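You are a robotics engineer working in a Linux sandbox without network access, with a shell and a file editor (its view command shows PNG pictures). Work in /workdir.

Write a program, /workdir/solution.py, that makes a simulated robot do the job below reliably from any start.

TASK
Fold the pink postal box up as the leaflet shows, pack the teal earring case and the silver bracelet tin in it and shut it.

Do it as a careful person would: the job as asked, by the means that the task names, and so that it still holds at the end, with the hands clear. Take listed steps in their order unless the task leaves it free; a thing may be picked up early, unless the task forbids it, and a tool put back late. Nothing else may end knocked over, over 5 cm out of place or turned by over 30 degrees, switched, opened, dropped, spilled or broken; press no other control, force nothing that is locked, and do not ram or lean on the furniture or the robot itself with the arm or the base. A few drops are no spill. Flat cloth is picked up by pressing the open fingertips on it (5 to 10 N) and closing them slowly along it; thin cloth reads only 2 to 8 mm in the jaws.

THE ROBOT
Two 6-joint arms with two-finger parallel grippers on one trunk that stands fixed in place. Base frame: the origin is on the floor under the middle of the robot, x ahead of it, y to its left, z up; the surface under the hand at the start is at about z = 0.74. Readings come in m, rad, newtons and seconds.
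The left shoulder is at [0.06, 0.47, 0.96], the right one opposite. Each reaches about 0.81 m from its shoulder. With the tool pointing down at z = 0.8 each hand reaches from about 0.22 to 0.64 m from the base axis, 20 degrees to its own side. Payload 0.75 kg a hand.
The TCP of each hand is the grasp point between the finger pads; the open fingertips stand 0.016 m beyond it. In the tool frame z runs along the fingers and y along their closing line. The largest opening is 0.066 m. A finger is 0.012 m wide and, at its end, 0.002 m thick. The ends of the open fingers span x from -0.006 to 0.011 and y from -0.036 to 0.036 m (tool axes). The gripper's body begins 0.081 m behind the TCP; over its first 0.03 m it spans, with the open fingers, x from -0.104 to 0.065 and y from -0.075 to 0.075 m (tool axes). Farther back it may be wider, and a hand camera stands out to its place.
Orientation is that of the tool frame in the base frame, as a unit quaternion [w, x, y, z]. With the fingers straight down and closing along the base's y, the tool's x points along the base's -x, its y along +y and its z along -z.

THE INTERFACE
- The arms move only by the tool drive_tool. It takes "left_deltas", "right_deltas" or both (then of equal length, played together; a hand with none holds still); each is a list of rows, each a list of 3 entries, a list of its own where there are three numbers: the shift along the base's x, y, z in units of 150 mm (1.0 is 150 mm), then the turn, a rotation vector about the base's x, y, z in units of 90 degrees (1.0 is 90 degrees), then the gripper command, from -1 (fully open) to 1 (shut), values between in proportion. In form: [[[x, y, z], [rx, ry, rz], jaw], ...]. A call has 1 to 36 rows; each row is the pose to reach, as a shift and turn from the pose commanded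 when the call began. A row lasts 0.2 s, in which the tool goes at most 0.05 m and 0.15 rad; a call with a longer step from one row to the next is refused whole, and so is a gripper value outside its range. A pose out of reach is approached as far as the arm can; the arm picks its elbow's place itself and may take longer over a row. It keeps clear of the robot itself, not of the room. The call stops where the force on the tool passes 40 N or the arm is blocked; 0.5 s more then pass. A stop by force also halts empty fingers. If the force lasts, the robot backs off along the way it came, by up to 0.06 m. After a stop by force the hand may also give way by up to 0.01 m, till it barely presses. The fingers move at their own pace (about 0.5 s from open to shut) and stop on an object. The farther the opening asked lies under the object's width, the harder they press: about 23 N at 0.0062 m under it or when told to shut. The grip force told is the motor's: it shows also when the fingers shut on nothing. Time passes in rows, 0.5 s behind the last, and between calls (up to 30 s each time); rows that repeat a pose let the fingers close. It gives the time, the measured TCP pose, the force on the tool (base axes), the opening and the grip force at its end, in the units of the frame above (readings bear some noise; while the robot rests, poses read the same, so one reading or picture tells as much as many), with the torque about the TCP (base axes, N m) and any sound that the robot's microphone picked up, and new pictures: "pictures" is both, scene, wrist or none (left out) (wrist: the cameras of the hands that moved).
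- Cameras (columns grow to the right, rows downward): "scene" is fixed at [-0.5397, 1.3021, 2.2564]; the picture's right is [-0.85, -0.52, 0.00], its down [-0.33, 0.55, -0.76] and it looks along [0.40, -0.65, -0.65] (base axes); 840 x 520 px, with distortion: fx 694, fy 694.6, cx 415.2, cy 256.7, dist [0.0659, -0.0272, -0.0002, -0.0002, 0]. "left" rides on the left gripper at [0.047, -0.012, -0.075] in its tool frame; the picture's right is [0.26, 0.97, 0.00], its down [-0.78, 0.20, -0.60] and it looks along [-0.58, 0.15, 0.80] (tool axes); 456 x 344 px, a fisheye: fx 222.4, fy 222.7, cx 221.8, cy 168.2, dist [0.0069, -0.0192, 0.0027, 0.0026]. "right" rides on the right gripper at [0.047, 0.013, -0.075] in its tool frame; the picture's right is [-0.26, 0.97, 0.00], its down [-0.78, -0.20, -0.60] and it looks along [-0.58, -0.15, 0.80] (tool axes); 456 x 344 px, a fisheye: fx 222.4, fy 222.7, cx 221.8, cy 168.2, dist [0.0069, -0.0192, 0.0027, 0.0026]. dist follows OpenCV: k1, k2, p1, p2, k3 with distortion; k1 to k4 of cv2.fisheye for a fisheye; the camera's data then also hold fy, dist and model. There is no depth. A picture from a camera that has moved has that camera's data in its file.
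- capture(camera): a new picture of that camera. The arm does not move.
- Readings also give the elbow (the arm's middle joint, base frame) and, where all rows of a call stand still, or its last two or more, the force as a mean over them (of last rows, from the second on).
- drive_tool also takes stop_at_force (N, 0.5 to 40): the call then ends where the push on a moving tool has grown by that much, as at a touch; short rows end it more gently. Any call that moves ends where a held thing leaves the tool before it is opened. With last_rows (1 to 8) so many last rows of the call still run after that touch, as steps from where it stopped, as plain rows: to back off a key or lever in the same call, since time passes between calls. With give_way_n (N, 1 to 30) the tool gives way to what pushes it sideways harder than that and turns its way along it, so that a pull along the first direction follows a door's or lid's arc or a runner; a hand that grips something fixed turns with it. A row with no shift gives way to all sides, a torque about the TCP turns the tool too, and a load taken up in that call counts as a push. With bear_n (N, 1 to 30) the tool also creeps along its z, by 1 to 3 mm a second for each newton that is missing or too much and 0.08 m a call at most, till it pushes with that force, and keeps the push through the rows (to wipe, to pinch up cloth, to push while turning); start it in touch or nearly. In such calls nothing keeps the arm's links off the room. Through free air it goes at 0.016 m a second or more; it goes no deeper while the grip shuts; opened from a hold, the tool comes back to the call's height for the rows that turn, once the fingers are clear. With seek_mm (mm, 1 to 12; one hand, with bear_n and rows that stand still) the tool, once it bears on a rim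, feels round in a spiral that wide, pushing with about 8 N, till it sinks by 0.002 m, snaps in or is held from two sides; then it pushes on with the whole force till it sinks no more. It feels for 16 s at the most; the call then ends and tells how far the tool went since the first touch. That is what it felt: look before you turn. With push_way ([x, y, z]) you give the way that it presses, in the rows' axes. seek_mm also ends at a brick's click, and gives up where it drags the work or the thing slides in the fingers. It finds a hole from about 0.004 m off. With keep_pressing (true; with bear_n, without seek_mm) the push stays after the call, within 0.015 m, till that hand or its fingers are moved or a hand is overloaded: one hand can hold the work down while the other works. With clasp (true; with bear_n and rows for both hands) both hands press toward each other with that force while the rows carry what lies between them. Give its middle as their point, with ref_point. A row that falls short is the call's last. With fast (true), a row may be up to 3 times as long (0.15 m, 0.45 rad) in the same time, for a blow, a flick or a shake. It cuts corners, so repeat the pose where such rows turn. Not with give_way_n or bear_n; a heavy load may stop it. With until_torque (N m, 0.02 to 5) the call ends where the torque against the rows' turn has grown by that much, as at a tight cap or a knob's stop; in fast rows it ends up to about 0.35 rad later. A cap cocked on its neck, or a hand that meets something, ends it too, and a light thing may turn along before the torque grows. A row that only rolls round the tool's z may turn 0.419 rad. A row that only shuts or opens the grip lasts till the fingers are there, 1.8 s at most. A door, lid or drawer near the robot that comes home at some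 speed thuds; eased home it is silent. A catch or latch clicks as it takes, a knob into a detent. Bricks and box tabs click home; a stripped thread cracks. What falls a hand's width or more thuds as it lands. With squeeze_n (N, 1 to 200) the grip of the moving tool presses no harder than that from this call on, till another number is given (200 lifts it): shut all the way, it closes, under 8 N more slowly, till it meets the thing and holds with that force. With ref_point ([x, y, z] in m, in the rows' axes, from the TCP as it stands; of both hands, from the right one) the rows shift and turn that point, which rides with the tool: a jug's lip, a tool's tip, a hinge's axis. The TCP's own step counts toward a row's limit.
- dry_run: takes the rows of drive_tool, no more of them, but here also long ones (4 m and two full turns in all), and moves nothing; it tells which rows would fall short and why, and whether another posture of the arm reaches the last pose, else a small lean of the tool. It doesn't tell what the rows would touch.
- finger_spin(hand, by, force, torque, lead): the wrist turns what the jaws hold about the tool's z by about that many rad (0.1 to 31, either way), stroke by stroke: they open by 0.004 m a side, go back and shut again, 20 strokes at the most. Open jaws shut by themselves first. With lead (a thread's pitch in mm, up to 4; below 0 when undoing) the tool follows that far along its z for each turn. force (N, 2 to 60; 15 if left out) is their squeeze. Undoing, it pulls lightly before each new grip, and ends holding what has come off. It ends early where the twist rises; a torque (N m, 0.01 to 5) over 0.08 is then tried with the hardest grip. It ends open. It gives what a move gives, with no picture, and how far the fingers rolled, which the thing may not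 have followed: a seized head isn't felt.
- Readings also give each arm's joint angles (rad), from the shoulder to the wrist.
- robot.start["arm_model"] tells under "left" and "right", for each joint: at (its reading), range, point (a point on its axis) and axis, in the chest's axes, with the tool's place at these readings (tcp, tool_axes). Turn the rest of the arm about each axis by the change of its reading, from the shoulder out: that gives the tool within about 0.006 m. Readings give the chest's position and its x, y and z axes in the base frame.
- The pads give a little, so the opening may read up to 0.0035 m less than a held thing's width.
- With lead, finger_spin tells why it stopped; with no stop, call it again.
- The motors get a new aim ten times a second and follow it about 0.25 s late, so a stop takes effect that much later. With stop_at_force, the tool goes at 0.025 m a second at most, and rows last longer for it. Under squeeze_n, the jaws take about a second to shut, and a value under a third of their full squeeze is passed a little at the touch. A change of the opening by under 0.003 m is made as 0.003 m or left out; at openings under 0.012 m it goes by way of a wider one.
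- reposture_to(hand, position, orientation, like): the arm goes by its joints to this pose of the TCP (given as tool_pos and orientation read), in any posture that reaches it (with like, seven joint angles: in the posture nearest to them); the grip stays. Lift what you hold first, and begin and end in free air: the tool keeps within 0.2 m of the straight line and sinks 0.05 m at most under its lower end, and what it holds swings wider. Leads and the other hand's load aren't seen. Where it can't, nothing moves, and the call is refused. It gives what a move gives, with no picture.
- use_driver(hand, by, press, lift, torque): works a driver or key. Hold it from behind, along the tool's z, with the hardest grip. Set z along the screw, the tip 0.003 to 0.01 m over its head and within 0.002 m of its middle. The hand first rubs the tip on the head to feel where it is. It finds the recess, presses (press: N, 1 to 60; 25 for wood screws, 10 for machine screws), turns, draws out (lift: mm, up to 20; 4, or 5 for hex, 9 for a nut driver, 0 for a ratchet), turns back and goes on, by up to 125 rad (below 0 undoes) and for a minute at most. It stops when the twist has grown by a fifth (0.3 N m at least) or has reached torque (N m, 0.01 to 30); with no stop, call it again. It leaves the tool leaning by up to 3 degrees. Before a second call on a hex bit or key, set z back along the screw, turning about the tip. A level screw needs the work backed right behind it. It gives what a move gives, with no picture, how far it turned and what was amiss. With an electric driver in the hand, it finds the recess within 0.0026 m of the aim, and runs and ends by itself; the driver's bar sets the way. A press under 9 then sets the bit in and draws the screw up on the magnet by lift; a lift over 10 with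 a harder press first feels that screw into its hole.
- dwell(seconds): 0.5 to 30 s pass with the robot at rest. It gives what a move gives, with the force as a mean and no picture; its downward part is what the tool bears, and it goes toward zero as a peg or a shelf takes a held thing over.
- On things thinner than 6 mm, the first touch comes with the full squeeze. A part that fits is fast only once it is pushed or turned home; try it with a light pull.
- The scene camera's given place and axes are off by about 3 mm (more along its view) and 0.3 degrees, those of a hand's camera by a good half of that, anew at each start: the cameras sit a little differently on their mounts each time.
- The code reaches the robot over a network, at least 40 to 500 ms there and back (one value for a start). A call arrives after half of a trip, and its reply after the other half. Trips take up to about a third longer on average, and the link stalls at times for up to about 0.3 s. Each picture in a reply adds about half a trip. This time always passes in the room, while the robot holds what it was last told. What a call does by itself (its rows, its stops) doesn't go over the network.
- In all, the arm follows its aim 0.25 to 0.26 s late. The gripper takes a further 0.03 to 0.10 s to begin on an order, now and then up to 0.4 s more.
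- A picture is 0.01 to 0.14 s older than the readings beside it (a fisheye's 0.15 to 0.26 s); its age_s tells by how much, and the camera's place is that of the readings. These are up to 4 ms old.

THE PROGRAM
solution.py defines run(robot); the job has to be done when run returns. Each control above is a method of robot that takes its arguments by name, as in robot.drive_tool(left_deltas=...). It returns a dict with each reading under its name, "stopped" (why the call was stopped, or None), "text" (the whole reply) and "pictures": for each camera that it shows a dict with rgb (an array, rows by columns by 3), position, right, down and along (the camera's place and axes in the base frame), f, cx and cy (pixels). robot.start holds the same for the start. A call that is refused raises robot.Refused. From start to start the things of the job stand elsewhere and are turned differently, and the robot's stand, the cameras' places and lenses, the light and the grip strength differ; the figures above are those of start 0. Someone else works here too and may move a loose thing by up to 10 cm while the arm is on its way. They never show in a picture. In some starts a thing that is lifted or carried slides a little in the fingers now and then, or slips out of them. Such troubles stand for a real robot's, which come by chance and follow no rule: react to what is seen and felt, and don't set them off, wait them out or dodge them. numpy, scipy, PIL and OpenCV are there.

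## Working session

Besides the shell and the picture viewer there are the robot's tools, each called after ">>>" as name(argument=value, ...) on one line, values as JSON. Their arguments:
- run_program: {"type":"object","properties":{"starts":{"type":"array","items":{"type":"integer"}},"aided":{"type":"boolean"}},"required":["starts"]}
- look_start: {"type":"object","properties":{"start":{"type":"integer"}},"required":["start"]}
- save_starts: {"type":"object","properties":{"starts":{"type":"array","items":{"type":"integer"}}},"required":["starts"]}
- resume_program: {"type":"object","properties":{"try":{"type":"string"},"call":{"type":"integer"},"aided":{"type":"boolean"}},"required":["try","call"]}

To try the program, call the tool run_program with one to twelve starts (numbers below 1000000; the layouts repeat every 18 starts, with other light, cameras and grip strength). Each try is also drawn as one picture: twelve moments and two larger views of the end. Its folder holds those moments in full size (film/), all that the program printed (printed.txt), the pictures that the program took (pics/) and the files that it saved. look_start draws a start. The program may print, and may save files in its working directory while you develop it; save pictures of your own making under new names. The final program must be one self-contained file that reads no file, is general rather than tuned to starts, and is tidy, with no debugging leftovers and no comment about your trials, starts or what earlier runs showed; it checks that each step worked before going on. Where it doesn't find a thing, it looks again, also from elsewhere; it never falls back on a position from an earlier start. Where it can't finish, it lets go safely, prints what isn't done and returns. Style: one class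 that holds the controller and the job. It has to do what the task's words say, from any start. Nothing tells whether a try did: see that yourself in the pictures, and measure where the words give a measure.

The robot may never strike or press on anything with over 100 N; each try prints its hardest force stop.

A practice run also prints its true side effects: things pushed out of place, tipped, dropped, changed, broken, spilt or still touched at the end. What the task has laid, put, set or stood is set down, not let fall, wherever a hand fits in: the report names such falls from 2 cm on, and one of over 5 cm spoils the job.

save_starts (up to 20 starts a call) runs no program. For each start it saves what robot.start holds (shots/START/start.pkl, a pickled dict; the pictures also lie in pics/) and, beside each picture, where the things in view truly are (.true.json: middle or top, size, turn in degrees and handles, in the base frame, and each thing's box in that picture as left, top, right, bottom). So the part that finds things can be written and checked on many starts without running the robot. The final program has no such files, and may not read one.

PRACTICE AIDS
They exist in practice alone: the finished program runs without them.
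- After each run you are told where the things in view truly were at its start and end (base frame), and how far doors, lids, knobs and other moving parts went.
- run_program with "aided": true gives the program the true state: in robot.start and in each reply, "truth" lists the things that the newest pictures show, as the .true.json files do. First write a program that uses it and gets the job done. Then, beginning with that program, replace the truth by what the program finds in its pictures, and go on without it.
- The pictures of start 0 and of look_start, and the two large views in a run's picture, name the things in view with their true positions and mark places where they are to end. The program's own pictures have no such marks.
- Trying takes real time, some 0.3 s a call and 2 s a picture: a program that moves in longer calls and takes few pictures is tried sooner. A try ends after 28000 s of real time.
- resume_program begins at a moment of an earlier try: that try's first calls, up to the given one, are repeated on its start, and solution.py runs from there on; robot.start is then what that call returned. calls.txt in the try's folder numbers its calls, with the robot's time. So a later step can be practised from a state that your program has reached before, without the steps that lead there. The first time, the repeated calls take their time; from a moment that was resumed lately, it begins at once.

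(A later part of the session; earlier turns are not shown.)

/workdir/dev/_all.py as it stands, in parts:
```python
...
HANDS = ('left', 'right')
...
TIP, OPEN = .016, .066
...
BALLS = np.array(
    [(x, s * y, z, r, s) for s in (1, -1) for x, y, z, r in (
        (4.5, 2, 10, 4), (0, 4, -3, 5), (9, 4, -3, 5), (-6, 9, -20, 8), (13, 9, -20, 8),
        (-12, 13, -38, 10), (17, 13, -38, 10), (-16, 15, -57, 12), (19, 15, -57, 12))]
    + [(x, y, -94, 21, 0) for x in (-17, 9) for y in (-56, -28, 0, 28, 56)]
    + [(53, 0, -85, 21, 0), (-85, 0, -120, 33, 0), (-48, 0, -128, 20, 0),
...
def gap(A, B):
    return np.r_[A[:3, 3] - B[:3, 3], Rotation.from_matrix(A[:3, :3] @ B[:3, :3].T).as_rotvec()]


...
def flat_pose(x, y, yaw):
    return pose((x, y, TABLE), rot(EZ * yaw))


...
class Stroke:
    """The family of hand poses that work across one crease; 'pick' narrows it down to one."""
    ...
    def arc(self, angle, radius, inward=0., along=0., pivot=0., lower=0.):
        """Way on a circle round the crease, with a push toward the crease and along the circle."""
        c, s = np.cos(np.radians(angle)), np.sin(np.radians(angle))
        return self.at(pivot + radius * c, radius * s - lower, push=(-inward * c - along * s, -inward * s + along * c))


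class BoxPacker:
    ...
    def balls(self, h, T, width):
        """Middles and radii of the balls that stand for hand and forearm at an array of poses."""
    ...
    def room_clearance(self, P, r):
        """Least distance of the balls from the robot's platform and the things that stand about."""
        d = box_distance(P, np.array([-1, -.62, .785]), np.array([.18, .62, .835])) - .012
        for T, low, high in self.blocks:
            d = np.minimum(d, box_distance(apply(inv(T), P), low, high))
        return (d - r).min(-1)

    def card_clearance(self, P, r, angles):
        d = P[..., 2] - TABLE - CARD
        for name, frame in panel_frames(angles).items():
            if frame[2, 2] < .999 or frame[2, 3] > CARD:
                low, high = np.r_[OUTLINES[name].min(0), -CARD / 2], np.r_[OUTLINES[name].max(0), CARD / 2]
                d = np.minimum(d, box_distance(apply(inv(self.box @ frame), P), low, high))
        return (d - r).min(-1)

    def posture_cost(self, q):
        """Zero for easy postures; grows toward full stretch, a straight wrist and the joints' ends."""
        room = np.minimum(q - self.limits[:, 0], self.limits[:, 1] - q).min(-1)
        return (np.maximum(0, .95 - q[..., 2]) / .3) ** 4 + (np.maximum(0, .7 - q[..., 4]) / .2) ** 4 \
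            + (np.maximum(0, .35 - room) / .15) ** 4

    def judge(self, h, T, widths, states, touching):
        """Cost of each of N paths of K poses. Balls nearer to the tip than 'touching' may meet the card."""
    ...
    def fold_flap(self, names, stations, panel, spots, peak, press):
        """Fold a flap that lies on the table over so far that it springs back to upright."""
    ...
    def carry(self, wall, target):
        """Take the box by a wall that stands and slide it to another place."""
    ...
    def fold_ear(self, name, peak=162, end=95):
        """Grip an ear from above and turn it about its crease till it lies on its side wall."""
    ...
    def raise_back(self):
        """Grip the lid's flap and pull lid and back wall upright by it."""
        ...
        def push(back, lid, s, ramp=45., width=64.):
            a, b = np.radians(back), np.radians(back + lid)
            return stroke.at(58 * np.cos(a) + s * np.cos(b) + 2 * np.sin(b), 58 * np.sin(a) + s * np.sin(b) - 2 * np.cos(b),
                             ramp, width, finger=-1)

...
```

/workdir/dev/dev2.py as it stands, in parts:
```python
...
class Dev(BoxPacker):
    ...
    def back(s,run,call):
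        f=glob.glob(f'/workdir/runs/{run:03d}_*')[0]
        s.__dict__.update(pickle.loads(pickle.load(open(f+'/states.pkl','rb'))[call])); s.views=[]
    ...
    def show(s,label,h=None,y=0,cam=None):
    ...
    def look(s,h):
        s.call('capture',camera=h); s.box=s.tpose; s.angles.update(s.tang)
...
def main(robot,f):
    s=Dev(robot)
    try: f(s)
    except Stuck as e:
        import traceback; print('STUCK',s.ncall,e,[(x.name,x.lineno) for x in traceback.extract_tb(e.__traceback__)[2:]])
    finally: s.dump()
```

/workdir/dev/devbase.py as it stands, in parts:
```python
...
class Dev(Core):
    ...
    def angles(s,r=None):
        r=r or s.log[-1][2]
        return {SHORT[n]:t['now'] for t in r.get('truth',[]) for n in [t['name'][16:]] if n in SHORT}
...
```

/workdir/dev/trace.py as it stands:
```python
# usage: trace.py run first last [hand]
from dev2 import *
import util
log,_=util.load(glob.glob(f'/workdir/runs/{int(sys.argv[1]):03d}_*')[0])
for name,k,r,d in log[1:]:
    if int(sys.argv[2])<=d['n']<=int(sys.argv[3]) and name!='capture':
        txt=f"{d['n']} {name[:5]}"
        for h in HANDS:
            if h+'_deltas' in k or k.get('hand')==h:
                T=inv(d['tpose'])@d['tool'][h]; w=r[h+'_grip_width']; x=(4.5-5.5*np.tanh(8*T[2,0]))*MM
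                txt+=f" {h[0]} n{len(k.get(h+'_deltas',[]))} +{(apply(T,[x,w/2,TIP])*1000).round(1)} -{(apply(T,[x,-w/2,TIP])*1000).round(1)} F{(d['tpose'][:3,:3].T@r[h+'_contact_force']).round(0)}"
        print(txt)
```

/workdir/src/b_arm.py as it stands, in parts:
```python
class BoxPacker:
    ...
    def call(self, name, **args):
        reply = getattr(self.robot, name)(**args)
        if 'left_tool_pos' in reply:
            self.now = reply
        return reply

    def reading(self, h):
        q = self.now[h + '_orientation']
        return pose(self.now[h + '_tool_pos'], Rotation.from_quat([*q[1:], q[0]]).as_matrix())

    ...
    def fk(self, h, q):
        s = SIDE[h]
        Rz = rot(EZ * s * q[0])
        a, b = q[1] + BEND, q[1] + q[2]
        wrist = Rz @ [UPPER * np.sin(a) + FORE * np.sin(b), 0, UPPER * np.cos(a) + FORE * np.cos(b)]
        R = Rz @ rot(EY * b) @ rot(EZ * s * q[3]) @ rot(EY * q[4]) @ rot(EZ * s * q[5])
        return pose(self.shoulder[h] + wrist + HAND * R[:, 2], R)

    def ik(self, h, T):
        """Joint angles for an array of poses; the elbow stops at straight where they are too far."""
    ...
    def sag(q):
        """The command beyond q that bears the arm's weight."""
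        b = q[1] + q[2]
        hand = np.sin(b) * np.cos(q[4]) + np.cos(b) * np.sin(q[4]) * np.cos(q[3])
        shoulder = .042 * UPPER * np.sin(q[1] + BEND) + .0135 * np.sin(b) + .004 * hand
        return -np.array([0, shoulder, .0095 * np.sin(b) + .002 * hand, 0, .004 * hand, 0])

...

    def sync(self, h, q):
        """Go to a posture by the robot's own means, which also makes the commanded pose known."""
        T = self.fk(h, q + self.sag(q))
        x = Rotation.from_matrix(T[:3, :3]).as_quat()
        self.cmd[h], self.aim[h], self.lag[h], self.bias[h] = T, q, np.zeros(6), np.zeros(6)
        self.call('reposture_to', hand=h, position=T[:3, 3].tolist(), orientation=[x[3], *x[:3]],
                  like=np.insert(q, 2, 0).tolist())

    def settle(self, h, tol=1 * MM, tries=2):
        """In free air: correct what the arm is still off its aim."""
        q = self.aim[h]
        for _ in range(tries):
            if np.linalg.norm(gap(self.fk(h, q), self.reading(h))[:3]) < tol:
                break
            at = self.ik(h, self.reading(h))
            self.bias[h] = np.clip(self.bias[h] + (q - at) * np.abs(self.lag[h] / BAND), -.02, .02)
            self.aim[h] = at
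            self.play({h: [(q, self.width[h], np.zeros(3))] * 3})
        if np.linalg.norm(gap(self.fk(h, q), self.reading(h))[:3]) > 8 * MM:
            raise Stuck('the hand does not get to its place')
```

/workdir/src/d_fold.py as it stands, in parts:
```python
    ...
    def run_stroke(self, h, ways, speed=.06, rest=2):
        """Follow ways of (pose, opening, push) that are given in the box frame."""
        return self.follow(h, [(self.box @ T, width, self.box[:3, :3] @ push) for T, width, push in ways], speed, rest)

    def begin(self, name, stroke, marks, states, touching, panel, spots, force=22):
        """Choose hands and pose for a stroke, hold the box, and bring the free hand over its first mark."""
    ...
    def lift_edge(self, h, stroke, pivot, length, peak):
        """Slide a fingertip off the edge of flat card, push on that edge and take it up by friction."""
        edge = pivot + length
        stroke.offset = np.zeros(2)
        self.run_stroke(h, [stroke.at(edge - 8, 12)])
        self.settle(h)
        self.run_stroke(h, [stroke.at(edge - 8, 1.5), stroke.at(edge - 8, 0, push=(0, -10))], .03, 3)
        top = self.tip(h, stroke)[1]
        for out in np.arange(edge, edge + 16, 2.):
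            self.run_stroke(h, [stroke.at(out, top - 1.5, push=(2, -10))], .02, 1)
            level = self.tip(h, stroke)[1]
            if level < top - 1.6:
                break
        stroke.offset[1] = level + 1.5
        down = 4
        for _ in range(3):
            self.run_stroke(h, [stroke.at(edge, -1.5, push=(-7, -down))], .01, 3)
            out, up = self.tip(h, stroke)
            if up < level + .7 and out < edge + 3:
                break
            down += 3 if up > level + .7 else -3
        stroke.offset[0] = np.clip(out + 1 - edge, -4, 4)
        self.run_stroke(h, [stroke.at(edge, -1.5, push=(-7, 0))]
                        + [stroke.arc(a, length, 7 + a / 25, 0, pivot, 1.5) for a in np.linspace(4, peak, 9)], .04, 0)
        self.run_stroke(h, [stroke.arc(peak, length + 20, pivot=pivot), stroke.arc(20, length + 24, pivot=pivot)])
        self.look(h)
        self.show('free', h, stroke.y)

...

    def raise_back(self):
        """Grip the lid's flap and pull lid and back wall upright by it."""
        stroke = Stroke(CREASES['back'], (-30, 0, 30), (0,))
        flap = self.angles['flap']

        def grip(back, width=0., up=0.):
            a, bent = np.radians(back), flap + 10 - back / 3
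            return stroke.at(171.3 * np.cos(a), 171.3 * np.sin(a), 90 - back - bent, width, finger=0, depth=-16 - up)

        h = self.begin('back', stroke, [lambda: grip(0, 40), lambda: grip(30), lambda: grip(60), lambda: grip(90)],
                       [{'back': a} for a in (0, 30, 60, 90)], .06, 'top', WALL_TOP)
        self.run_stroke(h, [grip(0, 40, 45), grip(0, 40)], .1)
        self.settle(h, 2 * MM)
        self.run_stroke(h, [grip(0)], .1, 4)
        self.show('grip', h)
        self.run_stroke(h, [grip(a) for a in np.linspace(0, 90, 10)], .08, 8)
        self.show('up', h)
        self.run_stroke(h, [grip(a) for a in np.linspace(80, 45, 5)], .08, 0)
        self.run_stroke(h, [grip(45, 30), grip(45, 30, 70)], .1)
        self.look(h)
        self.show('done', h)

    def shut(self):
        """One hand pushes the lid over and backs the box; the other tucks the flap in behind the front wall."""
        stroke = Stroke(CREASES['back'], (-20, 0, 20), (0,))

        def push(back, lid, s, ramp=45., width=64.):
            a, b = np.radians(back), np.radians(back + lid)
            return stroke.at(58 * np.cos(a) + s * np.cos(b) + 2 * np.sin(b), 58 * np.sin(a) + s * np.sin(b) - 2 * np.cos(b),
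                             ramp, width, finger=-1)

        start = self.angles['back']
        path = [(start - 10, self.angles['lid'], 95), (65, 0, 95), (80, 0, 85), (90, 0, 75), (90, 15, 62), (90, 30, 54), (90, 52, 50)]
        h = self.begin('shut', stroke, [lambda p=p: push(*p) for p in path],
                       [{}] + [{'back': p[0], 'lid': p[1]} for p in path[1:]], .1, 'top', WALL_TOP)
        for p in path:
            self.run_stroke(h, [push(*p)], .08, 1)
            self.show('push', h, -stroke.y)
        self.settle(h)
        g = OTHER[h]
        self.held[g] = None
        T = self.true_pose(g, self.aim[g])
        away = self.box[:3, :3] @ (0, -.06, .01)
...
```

```bash
cd /workdir; tail -7 runs/041_start3/calls.txt | cut -c1-200; python - <<'E'
p='src/b_arm.py'; t=open(p).read()
a=t.index("    def sync("); b=t.index("    def settle(")
t=t[:a]+'''    def command(self, h, T):
        """Go to a commanded pose by the robot's own means, which makes that command known."""
        x = Rotation.from_matrix(T[:3, :3]).as_quat()
        self.cmd[h] = T
        self.call('reposture_to', hand=h, position=T[:3, 3].tolist(), orientation=[x[3], *x[:3]],
                  like=np.insert(self.ik(h, T), 2, 0).tolist())

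    def sync(self, h, q):
        self.aim[h], self.lag[h], self.bias[h], self.push[h] = q, np.zeros(6), np.zeros(6), np.zeros(3)
        self.command(h, self.fk(h, q + self.sag(q)))

'''+t[b:]
open(p,'w').write(t)
E
cat > solution.py <<'E'
import sys; sys.path.insert(0,'/workdir/dev')
from dev2 import *
def job(s):
    s.back(40,299); s.sync('right',s.aim['right']); s.sync('left',s.aim['left'])
    s.fold_ear('back ear+')
    for h in HANDS:
        t=s.now['t']; p=s.reading(h); f=s.now[h+'_contact_force']; s.command(h,s.cmd[h]); print(h,s.now['t']-t,gap(s.reading(h),p)*1000,f,s.now[h+'_contact_force'])
    s.carry('front',flat_pose(.38,.13,np.pi))
    for k,n in ((1,'wing+'),(-1,'wing-')):
        s.fold_flap((n,),(26*k,),'lid',[(-k*x,y,0) for x in (-10,20,50) for y in (140,160,180,200,220)],160,4)
    s.fold_flap(('flap',),(-30,-15,0,15,30),'lid',[(x,y,0) for x in (-30,0,30) for y in (135,150,165)],105,0)
    s.raise_back()
def run(robot): main(robot,job)
E
```

```text
298 521.1 s capture
299 521.4 s capture
300 522.7 s reposture_to
301 527.6 s drive_tool
302 529.7 s drive_tool
303 531.0 s drive_tool
304 532.2 s drive_tool
```

>>> resume_program(try="040_start3", call=299, aided=true)

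```text
start 3: the program ran to its end; ended at 653 s after 74 calls; force stops 0; side effects: post box lid is still touched; picture: runs/042_start3/film.png
truly, at the start (base frame, m): pink postal box middle [0.387, 0.05, 0.741], turned 160.0 degrees; teal earring case middle [0.391, -0.354, 0.757], turned 170.0 degrees; pink postal box inside top [0.387, 0.048, 0.743], turned 160.0 degrees; silver bracelet tin middle [0.366, -0.441, 0.757], turned 164.0 degrees; pink postal box back wall middle [0.356, -0.035, 0.741], turned to -0.0 degrees (shut 90.0, open 0.0); grey order pad middle [0.378, -0.398, 0.744], turned 164.0 degrees; pink postal box right side middle [0.279, 0.09, 0.741], turned to -0.0 degrees (shut 90.0, open 0.0); pink postal box right back ear middle [0.248, 0.008, 0.741], turned to 0.0 degrees (shut 90.0, open 0.0); pink postal box front wall middle [0.419, 0.135, 0.741], turned to -0.0 degrees (shut 90.0, open 0.0); pink postal box left side middle [0.496, 0.01, 0.741], turned to -0.0 degrees (shut 90.0, open 0.0); pink postal box lid flap middle [0.298, -0.191, 0.741], turned to -0.0 degrees (shut 90.0, open 0.0); pink postal box lid middle [0.326, -0.115, 0.741], turned to -0.0 degrees (shut 90.0, open 0.0); pink postal box right front ear middle [0.309, 0.172, 0.741], turned to -0.0 degrees (shut 90.0, open 0.0); pink postal box left back ear middle [0.465, -0.072, 0.741], turned to 0.0 degrees (shut 90.0, open 0.0); pink postal box wall top middle [0.43, 0.165, 0.741], turned to -0.0 degrees (shut 90.0, open 0.0); pink postal box left lid wing middle [0.421, -0.154, 0.741], turned to 0.0 degrees (shut 90.0, open 0.0)
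truly, at the end (base frame, m): pink postal box middle [0.379, 0.133, 0.742], turned 180.0 degrees; teal earring case middle [0.389, -0.357, 0.757], turned 171.0 degrees; pink postal box inside top [0.379, 0.131, 0.743], turned 180.0 degrees; silver bracelet tin middle [0.365, -0.443, 0.757], turned 165.0 degrees; pink postal box back wall middle [0.379, 0.042, 0.741], turned to -0.1 degrees (shut 90.0, open 0.0); pink postal box lid middle [0.379, -0.043, 0.741], turned to 0.1 degrees (shut 90.0, open 0.0); pink postal box right lid wing middle [0.276, -0.046, 0.742], turned to 1.4 degrees (shut 90.0, open 0.0); pink postal box right back ear middle [0.321, 0.072, 0.771], turned to 84.5 degrees (shut 90.0, open 0.0); pink postal box left back ear middle [0.437, 0.071, 0.771], turned to 83.6 degrees (shut 90.0, open 0.0); pink postal box left lid wing middle [0.482, -0.047, 0.742], turned to 0.7 degrees (shut 90.0, open 0.0); pink postal box lid flap middle [0.378, -0.124, 0.742], turned to 0.1 degrees (shut 90.0, open 0.0); pink postal box right side middle [0.292, 0.133, 0.771], turned to 89.1 degrees (shut 90.0, open 0.0); pink postal box left side middle [0.466, 0.132, 0.771], turned to 89.1 degrees (shut 90.0, open 0.0); pink postal box inner wall middle [0.38, 0.188, 0.771], turned to 91.2 degrees (shut 90.0, open 0.0); pink postal box front wall middle [0.38, 0.195, 0.771], turned to 89.5 degrees (shut 90.0, open 0.0); pink postal box wall top middle [0.38, 0.191, 0.8], turned to 88.1 degrees (shut 90.0, open 0.0)
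truly, parts that move: pink postal box back wall turns from 90 (shut) to 0 (open) degrees: -0 at the start, -0.5 to 0.1 on the way, -0.1 at the end; pink postal box right side turns from 90 (shut) to 0 (open) degrees: -0 at the start, -0 to 89.2 on the way, 89.1 at the end; pink postal box right back ear turns from 90 (shut) to 0 (open) degrees: 0 at the start, 0 to 144.3 on the way, 84.5 at the end; pink postal box front wall turns from 90 (shut) to 0 (open) degrees: -0 at the start, -0 to 89.6 on the way, 89.5 at the end; pink postal box left side turns from 90 (shut) to 0 (open) degrees: -0 at the start, -0 to 89.1 on the way, 89.1 at the end; pink postal box lid flap turns from 90 (shut) to 0 (open) degrees: -0 at the start, -0 to 0.1 on the way, 0.1 at the end; pink postal box lid turns from 90 (shut) to 0 (open) degrees: -0 at the start, -0.1 to 0.3 on the way, 0.1 at the end; pink postal box right front ear turns from 90 (shut) to 0 (open) degrees: -0 at the start, -0 to 89.6 on the way, 89.6 at the end
PLAN back ear+ right [ 0.  0. 16.  1.] cost 3.6 hold [-50.   1.] z[ 0.   0.4 -0.9]
grip  #314 box 0,-0,0.1 s+=89 eB+=20 front=90 s-=89 eF+=90 eB-=84 top=87 inner=92 eF-=90 | r [77.6 87.  39. ] F[2. 6. 0.] w2
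over  #317 box 2,1,3.5 eB+=143 | r [69.  35.4 39.6] F[-3.  3.  1.] w4
over  #320 box 3,1,4.1 eB+=144 | r [69.2 34.4 39.7] F[-4.  2.  1.] w4
done  #324 box 0,0,0.0 eB+=85 | r [ 65.4  52.9 102.7] F[ 2.  2. -1.] w20
left 1.3999999999999773 [ 0.     0.     0.    -1.713 -1.101  1.609] [1.2, -0.7, 14.4] [4.7, -5.3, 13.4]
right 0.8999999999999773 [0.  0.1 0.  0.  0.  0. ] [0.5, -1.8, -1.2] [-1.0, -3.5, -0.3]
PLAN carry left [0. 0. 0. 1.] cost 0.0 
moved #340 box 0,0,0.0  | l [ -1.1 -55.2  86.3] F[-4.  5. -2.] w41
PLAN wing+ right [26.  3. 45. -1.] cost 4.1 hold [  7. 136.] z[-0.1  0.1 -1. ]
free  #359 box 0,0,0.0 top=88 inner=91 | r [148.6 205.4  28.8] F[ 0.  1. -2.] w66
   >> 373 right hand out of reach, approached as far as the arm can: row 6 (row 6: the arm would meet the robot's body; short by 0.007 m and 0.0 rad)
STUCK 373 the arm fell short [('fold_flap', 613), ('lift_edge', 598), ('run_stroke', 553), ('follow', 347), ('play', 326)]
```

```bash
cd /workdir; cd dev; python trace.py 42 345 373
```

```text
345 drive r n28 +[ 62.3 205.9  75. ] -[128.1 205.8  70.9] F[-1.  1. -1.]
347 drive r n7 +[ 56.1 203.3  18.5] -[121.9 203.3  14.5] F[2. 1. 0.]
348 drive r n3 +[ 56.6 201.4  16.2] -[122.4 201.6  12.9] F[-0. -2. -1.]
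349 drive r n3 +[ 56.6 203.8  18.1] -[122.4 203.4  14.6] F[-2. -1. -1.]
350 drive r n6 +[ 56.5 203.6   9.3] -[122.3 203.4   5.9] F[ 4.  5. 17.]
351 drive r n4 +[ 59.1 206.8  10.1] -[124.  205.5   6.5] F[-8. -6.  3.]
352 drive r n2 +[ 60.2 208.1   9.9] -[125.2 206.4   6.3] F[-8. -6.  3.]
353 drive r n2 +[ 60.6 208.7   9.8] -[125.6 206.6   6.2] F[-8. -5.  4.]
354 drive r n2 +[ 65.9 211.4   7.3] -[130.9 210.    3.7] F[-7. -1.  6.]
355 drive r n7 +[ 62.6 209.4   7.2] -[128.5 208.5   3.9] F[11. 11. 12.]
356 drive r n10 +[ 32.5 217.3  38. ] -[ 98.2 214.1  33.9] F[ 1.  1. -5.]
357 drive r n8 +[ 82.8 205.7  32.1] -[148.6 205.4  28.8] F[ 0.  1. -2.]
360 drive r n5 +[ 56.2 204.2  17.2] -[122.1 204.   13.9] F[ 1. -0. -2.]
361 drive r n3 +[ 55.1 204.1  16.6] -[120.9 203.7  13.1] F[-1. -0. -1.]
362 drive r n3 +[ 57.5 202.3  17. ] -[123.3 202.7  13.5] F[0. 1. 1.]
363 drive r n6 +[ 56.4 201.3   9.6] -[122.2 201.7   5.9] F[ 2.  6. 16.]
364 drive r n4 +[ 59.  203.7  10.3] -[124.  202.9   6.2] F[-8. -6.  4.]
365 drive r n2 +[ 60.4 204.8  10.6] -[125.4 203.6   6.4] F[-9. -6.  4.]
366 drive r n2 +[ 61.3 205.4  10.4] -[126.2 204.    6.3] F[-9. -4.  4.]
367 drive r n2 +[ 63.7 206.2  10.4] -[128.7 204.8   6.3] F[-9. -5.  4.]
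368 drive r n2 +[ 64.5 206.6  10.3] -[129.  205.1   6.2] F[-9. -4.  4.]
369 drive r n2 +[ 64.9 207.   10.3] -[129.5 205.2   6.2] F[-10.  -4.   5.]
370 drive r n2 +[ 70.8 208.4   7.6] -[135.3 207.4   3.5] F[-6. -1.  5.]
371 drive r n10 +[ 65.1 205.8   6.9] -[131.  205.8   3.5] F[11. 11. 14.]
372 drive r n10 +[ 37.7 214.2  37. ] -[103.4 211.9  32.7] F[ 1.  1. -5.]
373 drive r n8 +[ 83.5 203.   36.6] -[149.3 203.2  32.9] F[-1.  1.  2.]
```

```bash
cd /workdir; python - <<'E'
p='src/d_fold.py'; t=open(p).read()
t=t.replace("""        self.run_stroke(h, [stroke.arc(peak, length + 20, pivot=pivot)""","""        self.show('lift', h, stroke.y)
        self.run_stroke(h, [stroke.arc(peak, length + 20, pivot=pivot)""")
open(p,'w').write(t)
E
cat > solution.py <<'E'
import sys; sys.path.insert(0,'/workdir/dev')
from dev2 import *
def job(s):
    s.back(42,340)
    for k,n,yaw in ((1,'wing+',200),(-1,'wing-',172)):
        s.carry('front',flat_pose(.38,.15,np.radians(yaw)))
        s.fold_flap((n,),(20*k,),'lid',[(-k*x,y,0) for x in (-10,20,50) for y in (140,160,180,200,220)],160,4)
    s.carry('front',flat_pose(.38,.18,np.radians(185)))
    s.fold_flap(('flap',),(-30,-15,0,15,30),'lid',[(x,y,0) for x in (-30,0,30) for y in (135,150,165)],105,0)
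    s.carry('front',flat_pose(.39,.08,np.radians(180)))
    s.raise_back()
def run(robot): main(robot,job)
E
```

```text
(no output)
```

>>> resume_program(try="042_start3", call=340, aided=true)

```text
start 3: the program ran to its end; ended at 933 s after 208 calls; force stops 0; side effects: none; picture: runs/043_start3/film.png
truly, at the start (base frame, m): pink postal box middle [0.387, 0.05, 0.741], turned 160.0 degrees; teal earring case middle [0.391, -0.354, 0.757], turned 170.0 degrees; pink postal box inside top [0.387, 0.048, 0.743], turned 160.0 degrees; silver bracelet tin middle [0.366, -0.441, 0.757], turned 164.0 degrees; pink postal box back wall middle [0.356, -0.035, 0.741], turned to -0.0 degrees (shut 90.0, open 0.0); grey order pad middle [0.378, -0.398, 0.744], turned 164.0 degrees; pink postal box right side middle [0.279, 0.09, 0.741], turned to -0.0 degrees (shut 90.0, open 0.0); pink postal box right back ear middle [0.248, 0.008, 0.741], turned to 0.0 degrees (shut 90.0, open 0.0); pink postal box front wall middle [0.419, 0.135, 0.741], turned to -0.0 degrees (shut 90.0, open 0.0); pink postal box left side middle [0.496, 0.01, 0.741], turned to -0.0 degrees (shut 90.0, open 0.0); pink postal box lid flap middle [0.298, -0.191, 0.741], turned to -0.0 degrees (shut 90.0, open 0.0); pink postal box lid middle [0.326, -0.115, 0.741], turned to -0.0 degrees (shut 90.0, open 0.0); pink postal box right front ear middle [0.309, 0.172, 0.741], turned to -0.0 degrees (shut 90.0, open 0.0); pink postal box left back ear middle [0.465, -0.072, 0.741], turned to 0.0 degrees (shut 90.0, open 0.0); pink postal box wall top middle [0.43, 0.165, 0.741], turned to -0.0 degrees (shut 90.0, open 0.0); pink postal box left lid wing middle [0.421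, -0.154, 0.741], turned to 0.0 degrees (shut 90.0, open 0.0)
truly, at the end (base frame, m): pink postal box middle [0.39, 0.081, 0.742], turned 180.0 degrees; teal earring case middle [0.389, -0.357, 0.757], turned 171.0 degrees; pink postal box inside top [0.39, 0.079, 0.743], turned 180.0 degrees; silver bracelet tin middle [0.365, -0.443, 0.757], turned 165.0 degrees; pink postal box wall top middle [0.39, 0.139, 0.799], turned to 90.9 degrees (shut 90.0, open 0.0); pink postal box inner wall middle [0.39, 0.135, 0.771], turned to 88.4 degrees (shut 90.0, open 0.0); pink postal box front wall middle [0.39, 0.143, 0.771], turned to 89.5 degrees (shut 90.0, open 0.0); pink postal box left front ear middle [0.447, 0.139, 0.771], turned to 89.6 degrees (shut 90.0, open 0.0); pink postal box right front ear middle [0.332, 0.139, 0.771], turned to 89.6 degrees (shut 90.0, open 0.0); pink postal box left side middle [0.476, 0.08, 0.771], turned to 89.3 degrees (shut 90.0, open 0.0); pink postal box right side middle [0.303, 0.081, 0.771], turned to 89.3 degrees (shut 90.0, open 0.0); pink postal box left back ear middle [0.447, 0.019, 0.771], turned to 83.3 degrees (shut 90.0, open 0.0); pink postal box right back ear middle [0.332, 0.02, 0.771], turned to 84.0 degrees (shut 90.0, open 0.0); pink postal box back wall middle [0.389, -0.01, 0.742], turned to -0.2 degrees (shut 90.0, open 0.0); pink postal box lid middle [0.389, -0.096, 0.742], turned to 0.2 degrees (shut 90.0, open 0.0); pink postal box left lid wing middle [0.468, -0.099, 0.762], turned to 99.1 degrees (shut 90.0, open 0.0)
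truly, parts that move: pink postal box back wall turns from 90 (shut) to 0 (open) degrees: -0 at the start, -0.7 to 0.1 on the way, -0.2 at the end; pink postal box right side turns from 90 (shut) to 0 (open) degrees: -0 at the start, -0 to 89.3 on the way, 89.3 at the end; pink postal box right back ear turns from 90 (shut) to 0 (open) degrees: 0 at the start, 0 to 144.3 on the way, 84 at the end; pink postal box front wall turns from 90 (shut) to 0 (open) degrees: -0 at the start, -0 to 89.6 on the way, 89.5 at the end; pink postal box left side turns from 90 (shut) to 0 (open) degrees: -0 at the start, -0 to 89.3 on the way, 89.3 at the end; pink postal box lid flap turns from 90 (shut) to 0 (open) degrees: -0 at the start, -0.1 to 98.4 on the way, 53.1 at the end; pink postal box lid turns from 90 (shut) to 0 (open) degrees: -0 at the start, -0.1 to 0.3 on the way, 0.2 at the end; pink postal box right front ear turns from 90 (shut) to 0 (open) degrees: -0 at the start, -0 to 89.6 on the way, 89.6 at the end
B-=84 top=89 inner=90 eF-=90 | l [ -0.4 -55.6  88.2] F[-0.  1. -1.] w41
PLAN wing+ right [20. 10. 15.  1.] cost 1.1 hold [-49. 140.] z[ 0.1  0.4 -0.9]
lift  #366 box -1,-2,0.5 w+=31 | r [125.8 200.7  27.6] F[14.  5.  1.] w66
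free  #369 box 0,0,0.0 w+=10 | r [156.8 199.4  27.6] F[ 3.  2. -2.] w66
lift  #377 box 0,-0,0.3 w+=40 | r [121.1 199.8  28.4] F[11.  3. -1.] w66
free  #380 box 0,0,-0.0 w+=16 | r [153.9 199.2  27.6] F[1. 2. 0.] w66
over  #384 box -1,-0,-0.2 w+=164 | r [ 50.3 194.4  14.3] F[ 0. -1.  0.] w66
over  #387 box -1,-0,-0.2 w+=165 | r [ 49.3 197.8  13.8] F[ 0. -1.  1.] w66
done  #391 box 0,0,0.0 w+=96 | r [121.2 198.3 104.6] F[-4. -1. -1.] w66
PLAN carry left [0. 0. 0. 1.] cost 0.0 
moved #403 box 0,0,-0.0  | l [ -1.  -57.3  88.8] F[-5.  3. -0.] w41
PLAN wing- right [-20.  10. -45.   1.] cost 1.1 hold [ 20. 140.] z[-0.1  0.2 -1. ]
lift  #425 box 2,-2,1.1  | r [-83.7 199.5  25.6] F[-6. -4. -5.] w66
free  #428 box 0,0,0.0  | r [-140.6  201.1   30.8] F[3. 3. 0.] w66
lift  #443 box -4,3,-3.7 w-=32 | r [-123.7  195.4   30.1] F[-13.  -3.  -4.] w66
free  #446 box 0,0,0.0 w-=10 | r [-156.   183.8   29.7] F[5. 4. 1.] w66
over  #450 box -1,1,-0.8 w-=170 | r [-47.7 199.7  12.9] F[-1.  2.  2.] w66
over  #453 box -1,1,-0.8 w-=172 | r [-46.5 200.4  11.8] F[ 0.  2. -0.] w66
done  #457 box 0,0,0.0 w-=99 | r [-118.8  195.   105.5] F[ 3.  2. -1.] w66
PLAN carry left [0. 0. 0. 1.] cost 0.0 
moved #469 box 0,0,0.0 top=90 inner=89 | l [  0.6 -57.2  90.6] F[ 0. -0. -0.] w41
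PLAN flap right [-30.  17.   0.   1.] cost 8.0 hold [-30. 151.] z[ 0.   0.4 -0.9]
lift  #486 box -1,-3,-0.7  | r [ 35.9 260.   36. ] F[ 2.  4. -3.] w66
free  #489 box 0,0,0.0  | r [ 29.  303.8  27.4] F[-0. -1. -1.] w66
lift  #499 box -0,-0,-0.1  | r [ 36.7 261.1  34.7] F[ 3.  3. -2.] w66
free  #502 box 0,0,0.0  | r [ 29.1 303.8  29. ] F[-2. -2. -1.] w66
lift  #511 box -1,-1,-0.3 flap=3 | r [ 38.9 260.4  36.3] F[ 3.  4. -2.] w66
free  #514 box 0,0,-0.0  | r [ 32.6 302.7  29.4] F[-1. -1. -0.] w66
lift  #523 box -0,-0,-0.2 flap=42 | r [ 32.4 271.   34.3] F[ 5.  8. -1.] w66
free  #526 box 0,0,0.0 flap=16 | r [ 29.3 304.4  30.5] F[-2. -2. -1.] w66
over  #530 box 0,0,0.0 flap=98 | r [ 26.6 229.3  42.9] F[-1.  0. -0.] w66
done  #534 box 0,0,-0.0 flap=53 | r [ 30.  274.1 108.5] F[-2. -0. -1.] w66
PLAN carry left [0. 0. 0. 1.] cost 0.0 
moved #548 box 0,0,0.0  | l [ -1.6 -57.1  85.8] F[-5.  4. -1.] w41
STUCK 548 no way for the hands to get at the box [('raise_back', 735), ('begin', 559), ('choose', 491)]
```

```bash
cd /workdir/dev; cat off.py; cat > t3.py <<'E'
from dev2 import *
class Off(Dev):
    def __init__(s,run,call): s.back(run,call)
    def hold(s,*a): raise SystemExit
    def choose(s,paths,costs,widths,states,touching,*a,**k):
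        for h in HANDS:
            T=s.box@paths; q=s.ik(h,T); pc=s.posture_cost(q); c=costs+s.judge(h,T,widths,states,touching); i=np.argmin(c)
            P,r=s.balls(h,T[i:i+1],widths); far=np.r_[BALLS[:,2]<TIP-touching,[True]*3]
            print(h,'best',c[i].round(1),a[2].grid[i] if len(a)>2 else '','posture',pc[i].round(1),'card',[round(1000*s.card_clearance(P[:,k,far],r[far],st)[0]) for k,st in enumerate(states)],'room',(s.room_clearance(P,r)[0]*1000).round(),'\n',q[i].round(2))
        return super().choose(paths,costs,widths,states,touching,*a,**k)
if __name__=='__main__':
    s=Off(43,548)
    try: s.raise_back()
    except Stuck: print(s.planned[0])
E
python t3.py
```

```text
# offline planner test
from dev2 import *
import util
class R: pass
def mk(i):
    r=R(); r.start=util.start(i); s=Dev(r); s.box=util.boxT(util.truth(i)); s.aim={h:PARK for h in HANDS}
    return s
class Halt(Exception): pass
def halt(*a,**k): raise Halt
def tr(s,f,*a):
    try: f(*a)
    except Halt: pass
    except Stuck: print('stuck',a,s.planned[:2])
if __name__=='__main__':
  for i in (3,5,13):
    s=mk(i); s.hold=halt
    for m,k in (('+',1),('-',-1)):
        tr(s,s.fold_flap,'side'+m,(-40,-20,0,20,40),[(-k*x,y,0) for x in (5,30) for y in (-40,0,40)],145,10)
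        s.angles['side'+m]=85
    for n in ('back ear+','back ear-','front ear+','front ear-'):
        s.angles[n]=-20; tr(s,s.fold_ear,n); s.angles[n]=92
    tr(s,s.fold_front)
left best 182.1 [30.  0.  0. -1.] posture [182.   76.9  47.9   0. ] card [35, 29, 28, 29] room [115. 178. 222. 227.] 
 [[ 1.11  1.39  0.2  -0.22  1.97  1.06]
 [ 1.05  1.24  0.2  -0.06  1.81  1.03]
 [ 0.93  1.12  0.2   0.14  1.64  0.94]
 [ 0.73  0.52  1.34  0.53  0.95  0.48]]
right best 48.0 [-30.   0. -45.   1.] posture [ 0.   0.   0.  18.5] card [8, 17, 14, 14] room [-33.  -3.  57.  74.] 
 [[ 1.06  0.57  2.35 -2.35  0.72  0.42]
 [ 1.17  0.35  2.1  -1.29  0.7  -0.87]
 [ 1.27  0.51  1.56 -0.89  1.19 -1.56]
 [ 1.34  1.12  0.4  -0.93  1.82 -2.19]]
inf
```

```bash
cd /workdir; python - <<'E'
p='src/d_fold.py'; t=open(p).read()
a=t.index("    def raise_back("); b=t.index("    def shut(")
t=t[:a]+'''    def raise_back(self):
        """Grip the lid's flap and pull lid and back wall up by it."""
        stroke = Stroke(CREASES['back'], (-30, 0, 30), (0,))
        flap = self.angles['flap']

        def grip(back, width=0., up=0.):
            a, bent = np.radians(back), flap + 15 - back / 2
            return stroke.at(171.3 * np.cos(a), 171.3 * np.sin(a), 90 - back - bent, width, finger=0, depth=-16 - up)

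        h = self.begin('back', stroke, [lambda: grip(0, 50), lambda: grip(25), lambda: grip(50), lambda: grip(70)],
                       [{'back': a} for a in (0, 25, 50, 70)], .06, 'top', WALL_TOP)
        self.run_stroke(h, [grip(0, 50, 45), grip(0, 50)], .1)
        self.settle(h, 2 * MM)
        self.run_stroke(h, [grip(0)], .1, 4)
        self.show('grip', h)
        self.run_stroke(h, [grip(a) for a in np.linspace(0, 70, 8)], .08, 4)
        self.show('up', h)
        self.run_stroke(h, [grip(a) for a in np.linspace(60, 30, 4)], .08, 0)
        self.run_stroke(h, [grip(30, 30), grip(30, 30, 70)], .1)
        self.look(h)
        self.show('done', h)

'''+t[b:]
t=t.replace("""path = [(start - 10, self.angles['lid'], 95), (65, 0, 95), (80, 0, 85), (90, 0, 75),""","""path = [(start - 5, self.angles['lid'], 135, 45, 20), (start, self.angles['lid'], 100, 45, 20), (65, 0, 95, 45, 30), (80, 0, 85), (90, 0, 75),""")
t=t.replace("[{}] + [{'back': p[0], 'lid': p[1]} for p in path[1:]]","[{}, {}] + [{'back': p[0], 'lid': p[1]} for p in path[2:]]")
open(p,'w').write(t)
E
cd dev; cat > t4.py <<'E'
from t3 import *
s=Off(43,548)
for f in (s.raise_back,s.shut):
    try: f()
    except (Stuck,SystemExit): print(s.planned[0])
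    s.angles['back']=30
E
python t4.py
```

```text
left best 171.2 [ 0.  0.  0. -1.] posture [171.2  85.6  52.5   1. ] card [36, 28, 28, 29] room [107. 153. 190. 209.] 
 [[ 1.13  1.38  0.2  -0.17  1.91  1.1 ]
 [ 1.09  1.26  0.2  -0.08  1.83  1.07]
 [ 1.02  1.15  0.2   0.03  1.75  1.03]
 [ 0.94  0.86  0.65  0.14  1.45  0.93]]
right best 2.6 [-30.   0.   0.  -1.] posture [0.8 0.  0.  2.5] card [36, 28, 28, 29] room [ 98. 128. 169. 184.] 
 [[ 0.65  0.51  1.98  0.65  0.51  0.11]
 [ 0.77  0.41  1.75  0.15  0.87  0.69]
 [ 0.91  0.55  1.3  -0.03  1.34  0.92]
 [ 1.01  0.9   0.57 -0.13  1.86  0.99]]
PLAN back right [-30.   0.   0.  -1.] cost 2.6 hold [ 31. -56.] z[-0.1  0.1 -1. ]
2.642030211171149
left best 164.0 [0. 0. 0. 1.] posture [158.4 161.1 150.4 136.5 125.2 128.5 143.1 164. ] card [48, 36, 35, 17, 18, 32, 40, 66] room [ 96.  95. 131. 125. 119. 110. 102.  94.] 
 [[ 1.18  1.37  0.2  -0.37  2.29 -2.11]
 [ 1.16  1.37  0.2  -0.38  2.28 -2.13]
 [ 1.13  1.29  0.2  -0.44  2.34 -2.21]
 [ 1.11  1.3   0.2  -0.45  2.32 -2.23]
 [ 1.09  1.31  0.2  -0.46  2.3  -2.24]
 [ 1.08  1.33  0.2  -0.46  2.28 -2.24]
 [ 1.08  1.35  0.2  -0.46  2.26 -2.24]
 [ 1.07  1.37  0.2  -0.45  2.24 -2.24]]
right best 0.1 [20.  0.  0. -1.] posture [0. 0. 0. 0. 0. 0. 0. 0.] card [64, 36, 58, 65, 62, 66, 80, 76] room [154. 153. 176. 171. 168. 162. 158. 153.] 
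 [[ 0.41  0.49  1.96  1.22  0.76 -0.55]
 [ 0.5   0.53  1.89  1.24  0.71 -0.48]
 [ 0.63  0.49  1.7   1.05  0.72 -0.11]
 [ 0.68  0.56  1.62  1.04  0.69 -0.06]
 [ 0.72  0.61  1.54  1.02  0.67 -0.  ]
 [ 0.75  0.67  1.49  1.02  0.65  0.01]
 [ 0.77  0.72  1.45  1.03  0.63  0.01]
 [ 0.78  0.77  1.4   1.04  0.62  0.01]]
PLAN shut right [-20.   0.  15.  -1.] cost 2.6 hold [ 36. -56.] z[-0.   0.7 -0.7]
2.6101768892861057
```

```bash
cd /workdir; cat > solution.py <<'E'
import sys; sys.path.insert(0,'/workdir/dev')
from dev2 import *
def job(s):
    s.back(43,548)
    s.raise_back(); s.shut()
def run(robot): main(robot,job)
E
```

```text
(no output)
```

>>> resume_program(try="043_start3", call=548, aided=true)

```text
start 3: the program ran to its end; ended at 1012 s after 58 calls; force stops 0; side effects: post box roll is still touched; post box lid is still touched; post box flap is still touched; picture: runs/044_start3/film.png
truly, at the start (base frame, m): pink postal box middle [0.387, 0.05, 0.741], turned 160.0 degrees; teal earring case middle [0.391, -0.354, 0.757], turned 170.0 degrees; pink postal box inside top [0.387, 0.048, 0.743], turned 160.0 degrees; silver bracelet tin middle [0.366, -0.441, 0.757], turned 164.0 degrees; pink postal box back wall middle [0.356, -0.035, 0.741], turned to -0.0 degrees (shut 90.0, open 0.0); grey order pad middle [0.378, -0.398, 0.744], turned 164.0 degrees; pink postal box right side middle [0.279, 0.09, 0.741], turned to -0.0 degrees (shut 90.0, open 0.0); pink postal box right back ear middle [0.248, 0.008, 0.741], turned to 0.0 degrees (shut 90.0, open 0.0); pink postal box front wall middle [0.419, 0.135, 0.741], turned to -0.0 degrees (shut 90.0, open 0.0); pink postal box left side middle [0.496, 0.01, 0.741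], turned to -0.0 degrees (shut 90.0, open 0.0); pink postal box lid flap middle [0.298, -0.191, 0.741], turned to -0.0 degrees (shut 90.0, open 0.0); pink postal box lid middle [0.326, -0.115, 0.741], turned to -0.0 degrees (shut 90.0, open 0.0); pink postal box right front ear middle [0.309, 0.172, 0.741], turned to -0.0 degrees (shut 90.0, open 0.0); pink postal box left back ear middle [0.465, -0.072, 0.741], turned to 0.0 degrees (shut 90.0, open 0.0); pink postal box wall top middle [0.43, 0.165, 0.741], turned to -0.0 degrees (shut 90.0, open 0.0); pink postal box left lid wing middle [0.421, -0.154, 0.741], turned to 0.0 degrees (shut 90.0, open 0.0)
truly, at the end (base frame, m): pink postal box middle [0.401, 0.181, 0.75], turned -178.0 degrees; pink postal box wall top middle [0.399, 0.23, 0.815], turned to 92.4 degrees (shut 90.0, open 0.0); pink postal box front wall middle [0.399, 0.237, 0.787], turned to 90.5 degrees (shut 90.0, open 0.0); pink postal box back wall middle [0.402, 0.116, 0.77], turned to 90.5 degrees (shut 90.0, open 0.0); pink postal box lid flap middle [0.4, 0.214, 0.878], turned to 53.5 degrees (shut 90.0, open 0.0); pink postal box lid middle [0.401, 0.151, 0.84], turned to 50.6 degrees (shut 90.0, open 0.0); pink postal box right back ear middle [0.345, 0.118, 0.771], turned to 90.3 degrees (shut 90.0, open 0.0); pink postal box left back ear middle [0.459, 0.121, 0.771], turned to 90.4 degrees (shut 90.0, open 0.0); pink postal box left lid wing middle [0.48, 0.17, 0.828], turned to 98.9 degrees (shut 90.0, open 0.0); pink postal box right lid wing middle [0.321, 0.166, 0.828], turned to 95.8 degrees (shut 90.0, open 0.0); pink postal box right side middle [0.314, 0.174, 0.779], turned to 89.8 degrees (shut 90.0, open 0.0); leaflet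 middle [0.683, -0.132, 0.873], turned -91.0 degrees
truly, parts that move: pink postal box back wall turns from 90 (shut) to 0 (open) degrees: -0 at the start, -2.9 to 90.5 on the way, 90.5 at the end; pink postal box right side turns from 90 (shut) to 0 (open) degrees: -0 at the start, -0 to 89.8 on the way, 89.8 at the end; pink postal box right back ear turns from 90 (shut) to 0 (open) degrees: 0 at the start, 0 to 90.3 on the way, 90.3 at the end; pink postal box front wall turns from 90 (shut) to 0 (open) degrees: -0 at the start, -0 to 90.5 on the way, 90.5 at the end; pink postal box left side turns from 90 (shut) to 0 (open) degrees: -0 at the start, -0 to 89.8 on the way, 89.8 at the end; pink postal box lid flap turns from 90 (shut) to 0 (open) degrees: -0 at the start, -0.1 to 98.4 on the way, 53.5 at the end; pink postal box lid turns from 90 (shut) to 0 (open) degrees: -0 at the start, -0 to 50.6 on the way, 50.6 at the end; pink postal box right front ear turns from 90 (shut) to 0 (open) degrees: -0 at the start, -0 to 90.8 on the way, 89.6 at the end
PLAN back right [-30.   0.   0.  -1.] cost 2.6 hold [ 31. -56.] z[-0.1  0.1 -1. ]
grip  #560 box 1,1,-0.0 t4 back=-3 s+=89 eB+=84 front=90 s-=89 flap=67 eF+=90 eB-=83 top=91 w-=99 inner=88 w+=96 eF-=90 | r [ 29.  235.2  16.9] F[-1. -3.  0.] w2
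up    #562 box -0,-3,0.6 t5 back=59 eB+=87 flap=29 lid=11 | r [ 29.9 120.3 179.5] F[ -7. -13.   5.] w2
done  #566 box 0,0,0.0 t5 back=24 eB+=85 flap=52 lid=2 eB-=85 | r [ 33.7 221.1 173.7] F[ 2.  1. -1.] w30
PLAN shut right [ 0.  0. 15. -1.] cost 2.5 hold [ -4. -56.] z[-0.1  0.7 -0.7]
push  #577 box -0,-0,-0.0 t2 back=19 lid=0 | r [  1.1 228.6  79.2] F[4. 3. 3.] w20
push  #579 box -2,-3,1.3 back=23 eF+=90 top=92 inner=87 | r [ -1.9 203.7  82.1] F[ 8. 11.  6.] w19
push  #581 box -2,-4,1.6 back=58 eB+=88 front=90 lid=9 eB-=88 top=94 inner=85 | r [  3.9 121.4 151.2] F[ 1.  2. -5.] w30
push  #583 box -2,-4,1.6 back=73 eB+=89 lid=10 eB-=89 | r [  0.6  93.7 143.5] F[7. 8. 1.] w64
push  #585 box -2,-4,1.7 back=84 | r [  0.8  68.4 135.8] F[8. 8. 2.] w64
push  #587 box -2,-4,1.6 back=90 eB+=90 eB-=90 | r [ -0.1  53.3 121.6] F[9. 8. 2.] w64
push  #589 box -2,-4,1.6 lid=22 | r [ -4.2  45.1 109.3] F[7. 9. 3.] w64
push  #591 box -2,-4,1.6 lid=43 eF+=90 | r [-4.8 29.4 98.9] F[7. 9. 4.] w64
left  #596 box 0,0,-0.0 t33 back=65 eB+=88 front=90 lid=33 eB-=88 top=90 inner=89 | l [ -2.9 -36.4 162. ] F[-2.  1. -1.] w0
PLAN tuck left [ 0. 35.  0.  1.] cost 0.0 
tuck  #599 box 5,-3,-2.5 t34  | l [ -3.7 -36.4 163.6] F[-1.  1.  3.] w0
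tuck  #601 box 6,1,-2.4 t30 back=66 lid=31 | l [ -4.  -39.9 144.4] F[-2. -0.  3.] w0
tuck  #603 box 5,8,-2.5 t30 back=70 | l [ -3.6 -40.2 131.2] F[-0. -2.  4.] w0
tuck  #605 box 4,28,-2.9 t31 back=84 eB+=89 eB-=89 | l [ -3.3 -40.7 118.1] F[ 7. -6.  1.] w0
   >> 606 right hand out of reach, approached as far as the arm can: row 21 (row 21: joint 2 at its end (1 is at the shoulder); short by 0.005 m and 0.0 rad)
STUCK 606 the arm fell short [('shut', 791), ('play', 326)]
```

```bash
cd /workdir/dev; python trace.py 44 549 596; ls ../runs/044_start3/pics | tail -30 | tr '\n' ' '
```

```text
549 drive l n6 +[ 41.  -56.2 139.4] -[ 41.  -56.2 139.4] F[-0.  1. -3.]
550 drive l n7 +[ 41.7 -56.7  66.6] -[ 41.7 -56.7  66.6] F[ 2. -1.  0.]
551 drive l n3 +[ 38.5 -54.6  69.4] -[ 38.5 -54.6  69.4] F[-3.  2. -2.]
552 drive l n3 +[ 40.8 -57.4  69.6] -[ 40.8 -57.4  69.6] F[ 1. -1. -1.]
553 drive l n3 +[ 41.7 -56.8  60.4] -[ 41.7 -56.8  60.4] F[-1.  1.  3.]
554 drive l n4 +[ 41.6 -59.3  59.4] -[ 41.6 -59.3  59.4] F[-1.  0. 19.]
555 drive r n12 +[ 32.  219.3  94.7] -[ 32.3 265.6  76.1] F[-0. -2. -1.]
557 drive r n7 +[ 30.  218.3  25.2] -[ 30.3 264.6   6.7] F[1. 0. 0.]
558 drive r n3 +[ 28.9 215.7  25.3] -[ 28.6 262.    6.8] F[-1. -0. -1.]
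559 drive r n6 +[ 29.  234.4  17.3] -[ 29.  236.2  16.6] F[-1. -3.  0.]
561 drive r n21 +[ 29.7 119.4 179.3] -[ 29.7 121.3 179.8] F[ -7. -13.   5.]
563 drive r n10 +[ 30.5 212.  104.7] -[ 30.5 214.  104.5] F[-7. -7. -2.]
564 drive r n7 +[ 33.8 206.4 175.5] -[ 33.7 235.8 171.9] F[ 2.  1. -1.]
567 drive l n7 +[ 39.2 -56.6 141.6] -[ 39.2 -56.6 141.6] F[-0. -1. -5.]
568 drive l n11 +[ -1.6 -60.  142.9] -[ -1.6 -60.  142.9] F[-2.  0.  1.]
569 drive l n7 +[ -1.4 -60.5  67.2] -[ -1.4 -60.5  67.2] F[-3.  1. -2.]
570 drive l n3 +[  1.7 -56.5  68.1] -[  1.7 -56.5  68.1] F[ 1.  1. -2.]
571 drive l n3 +[  0.6 -56.8  68. ] -[  0.6 -56.8  68. ] F[-0. -0. -2.]
572 drive l n3 +[ -2.  -56.2  62.3] -[ -2.  -56.2  62.3] F[ 5. -2.  4.]
573 drive l n4 +[ -1.8 -57.1  59.8] -[ -1.8 -57.1  59.8] F[-2.  2. 17.]
574 drive r n10 +[  0.4 244.2 135. ] -[  0.4 258.3 121. ] F[ 1.  1. -1.]
576 drive r n6 +[  1.2 245.   63.1] -[  1.4 259.2  49.1] F[4. 3. 3.]
578 drive r n4 +[ -1.3 220.3  65.7] -[ -0.8 233.9  52.3] F[ 8. 11.  6.]
580 drive r n8 +[  4.2 134.2 138.5] -[  4.5 155.4 117.3] F[ 1.  2. -5.]
582 drive r n3 +[  0.5  94.5 142.7] -[  1.4 139.5  97.7] F[7. 8. 1.]
584 drive r n3 +[  0.8  69.2 134.9] -[  1.9 114.1  90. ] F[8. 8. 2.]
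586 drive r n3 +[ -0.1  54.1 120.8] -[ 1.  99.2 76. ] F[9. 8. 2.]
588 drive r n3 +[ -4.2  45.9 108.4] -[-2.7 91.  63.5] F[7. 9. 3.]
590 drive r n3 +[-4.7 30.2 98. ] -[-3.4 74.7 52.6] F[7. 9. 4.]
592 drive r n3 +[-0.9 28.6 91.5] -[ 0.6 73.9 46.3] F[-2.  1.  2.]
593 drive r n3 +[ 1.9 28.5 91.2] -[ 3.1 73.8 46.5] F[-2.  1.  1.]
594 drive l n14 +[ -3.  -38.2 162. ] -[ -3.  -38.2 162. ] F[-2.  1. -1.]
641_right.json 641_right.png 643_right.json 643_right.png 645_right.json 645_right.png 647_right.json 647_right.png 649_right.json 649_right.png 651_right.json 651_right.png 653_right.json 653_right.png 655_right.json 655_right.png 657_right.json 657_right.png 661_left.json 661_left.png 662_left.json 662_left.png 665_left.json 665_left.png 667_left.json 667_left.png 669_left.json 669_left.png 671_left.json 671_left.png 
```

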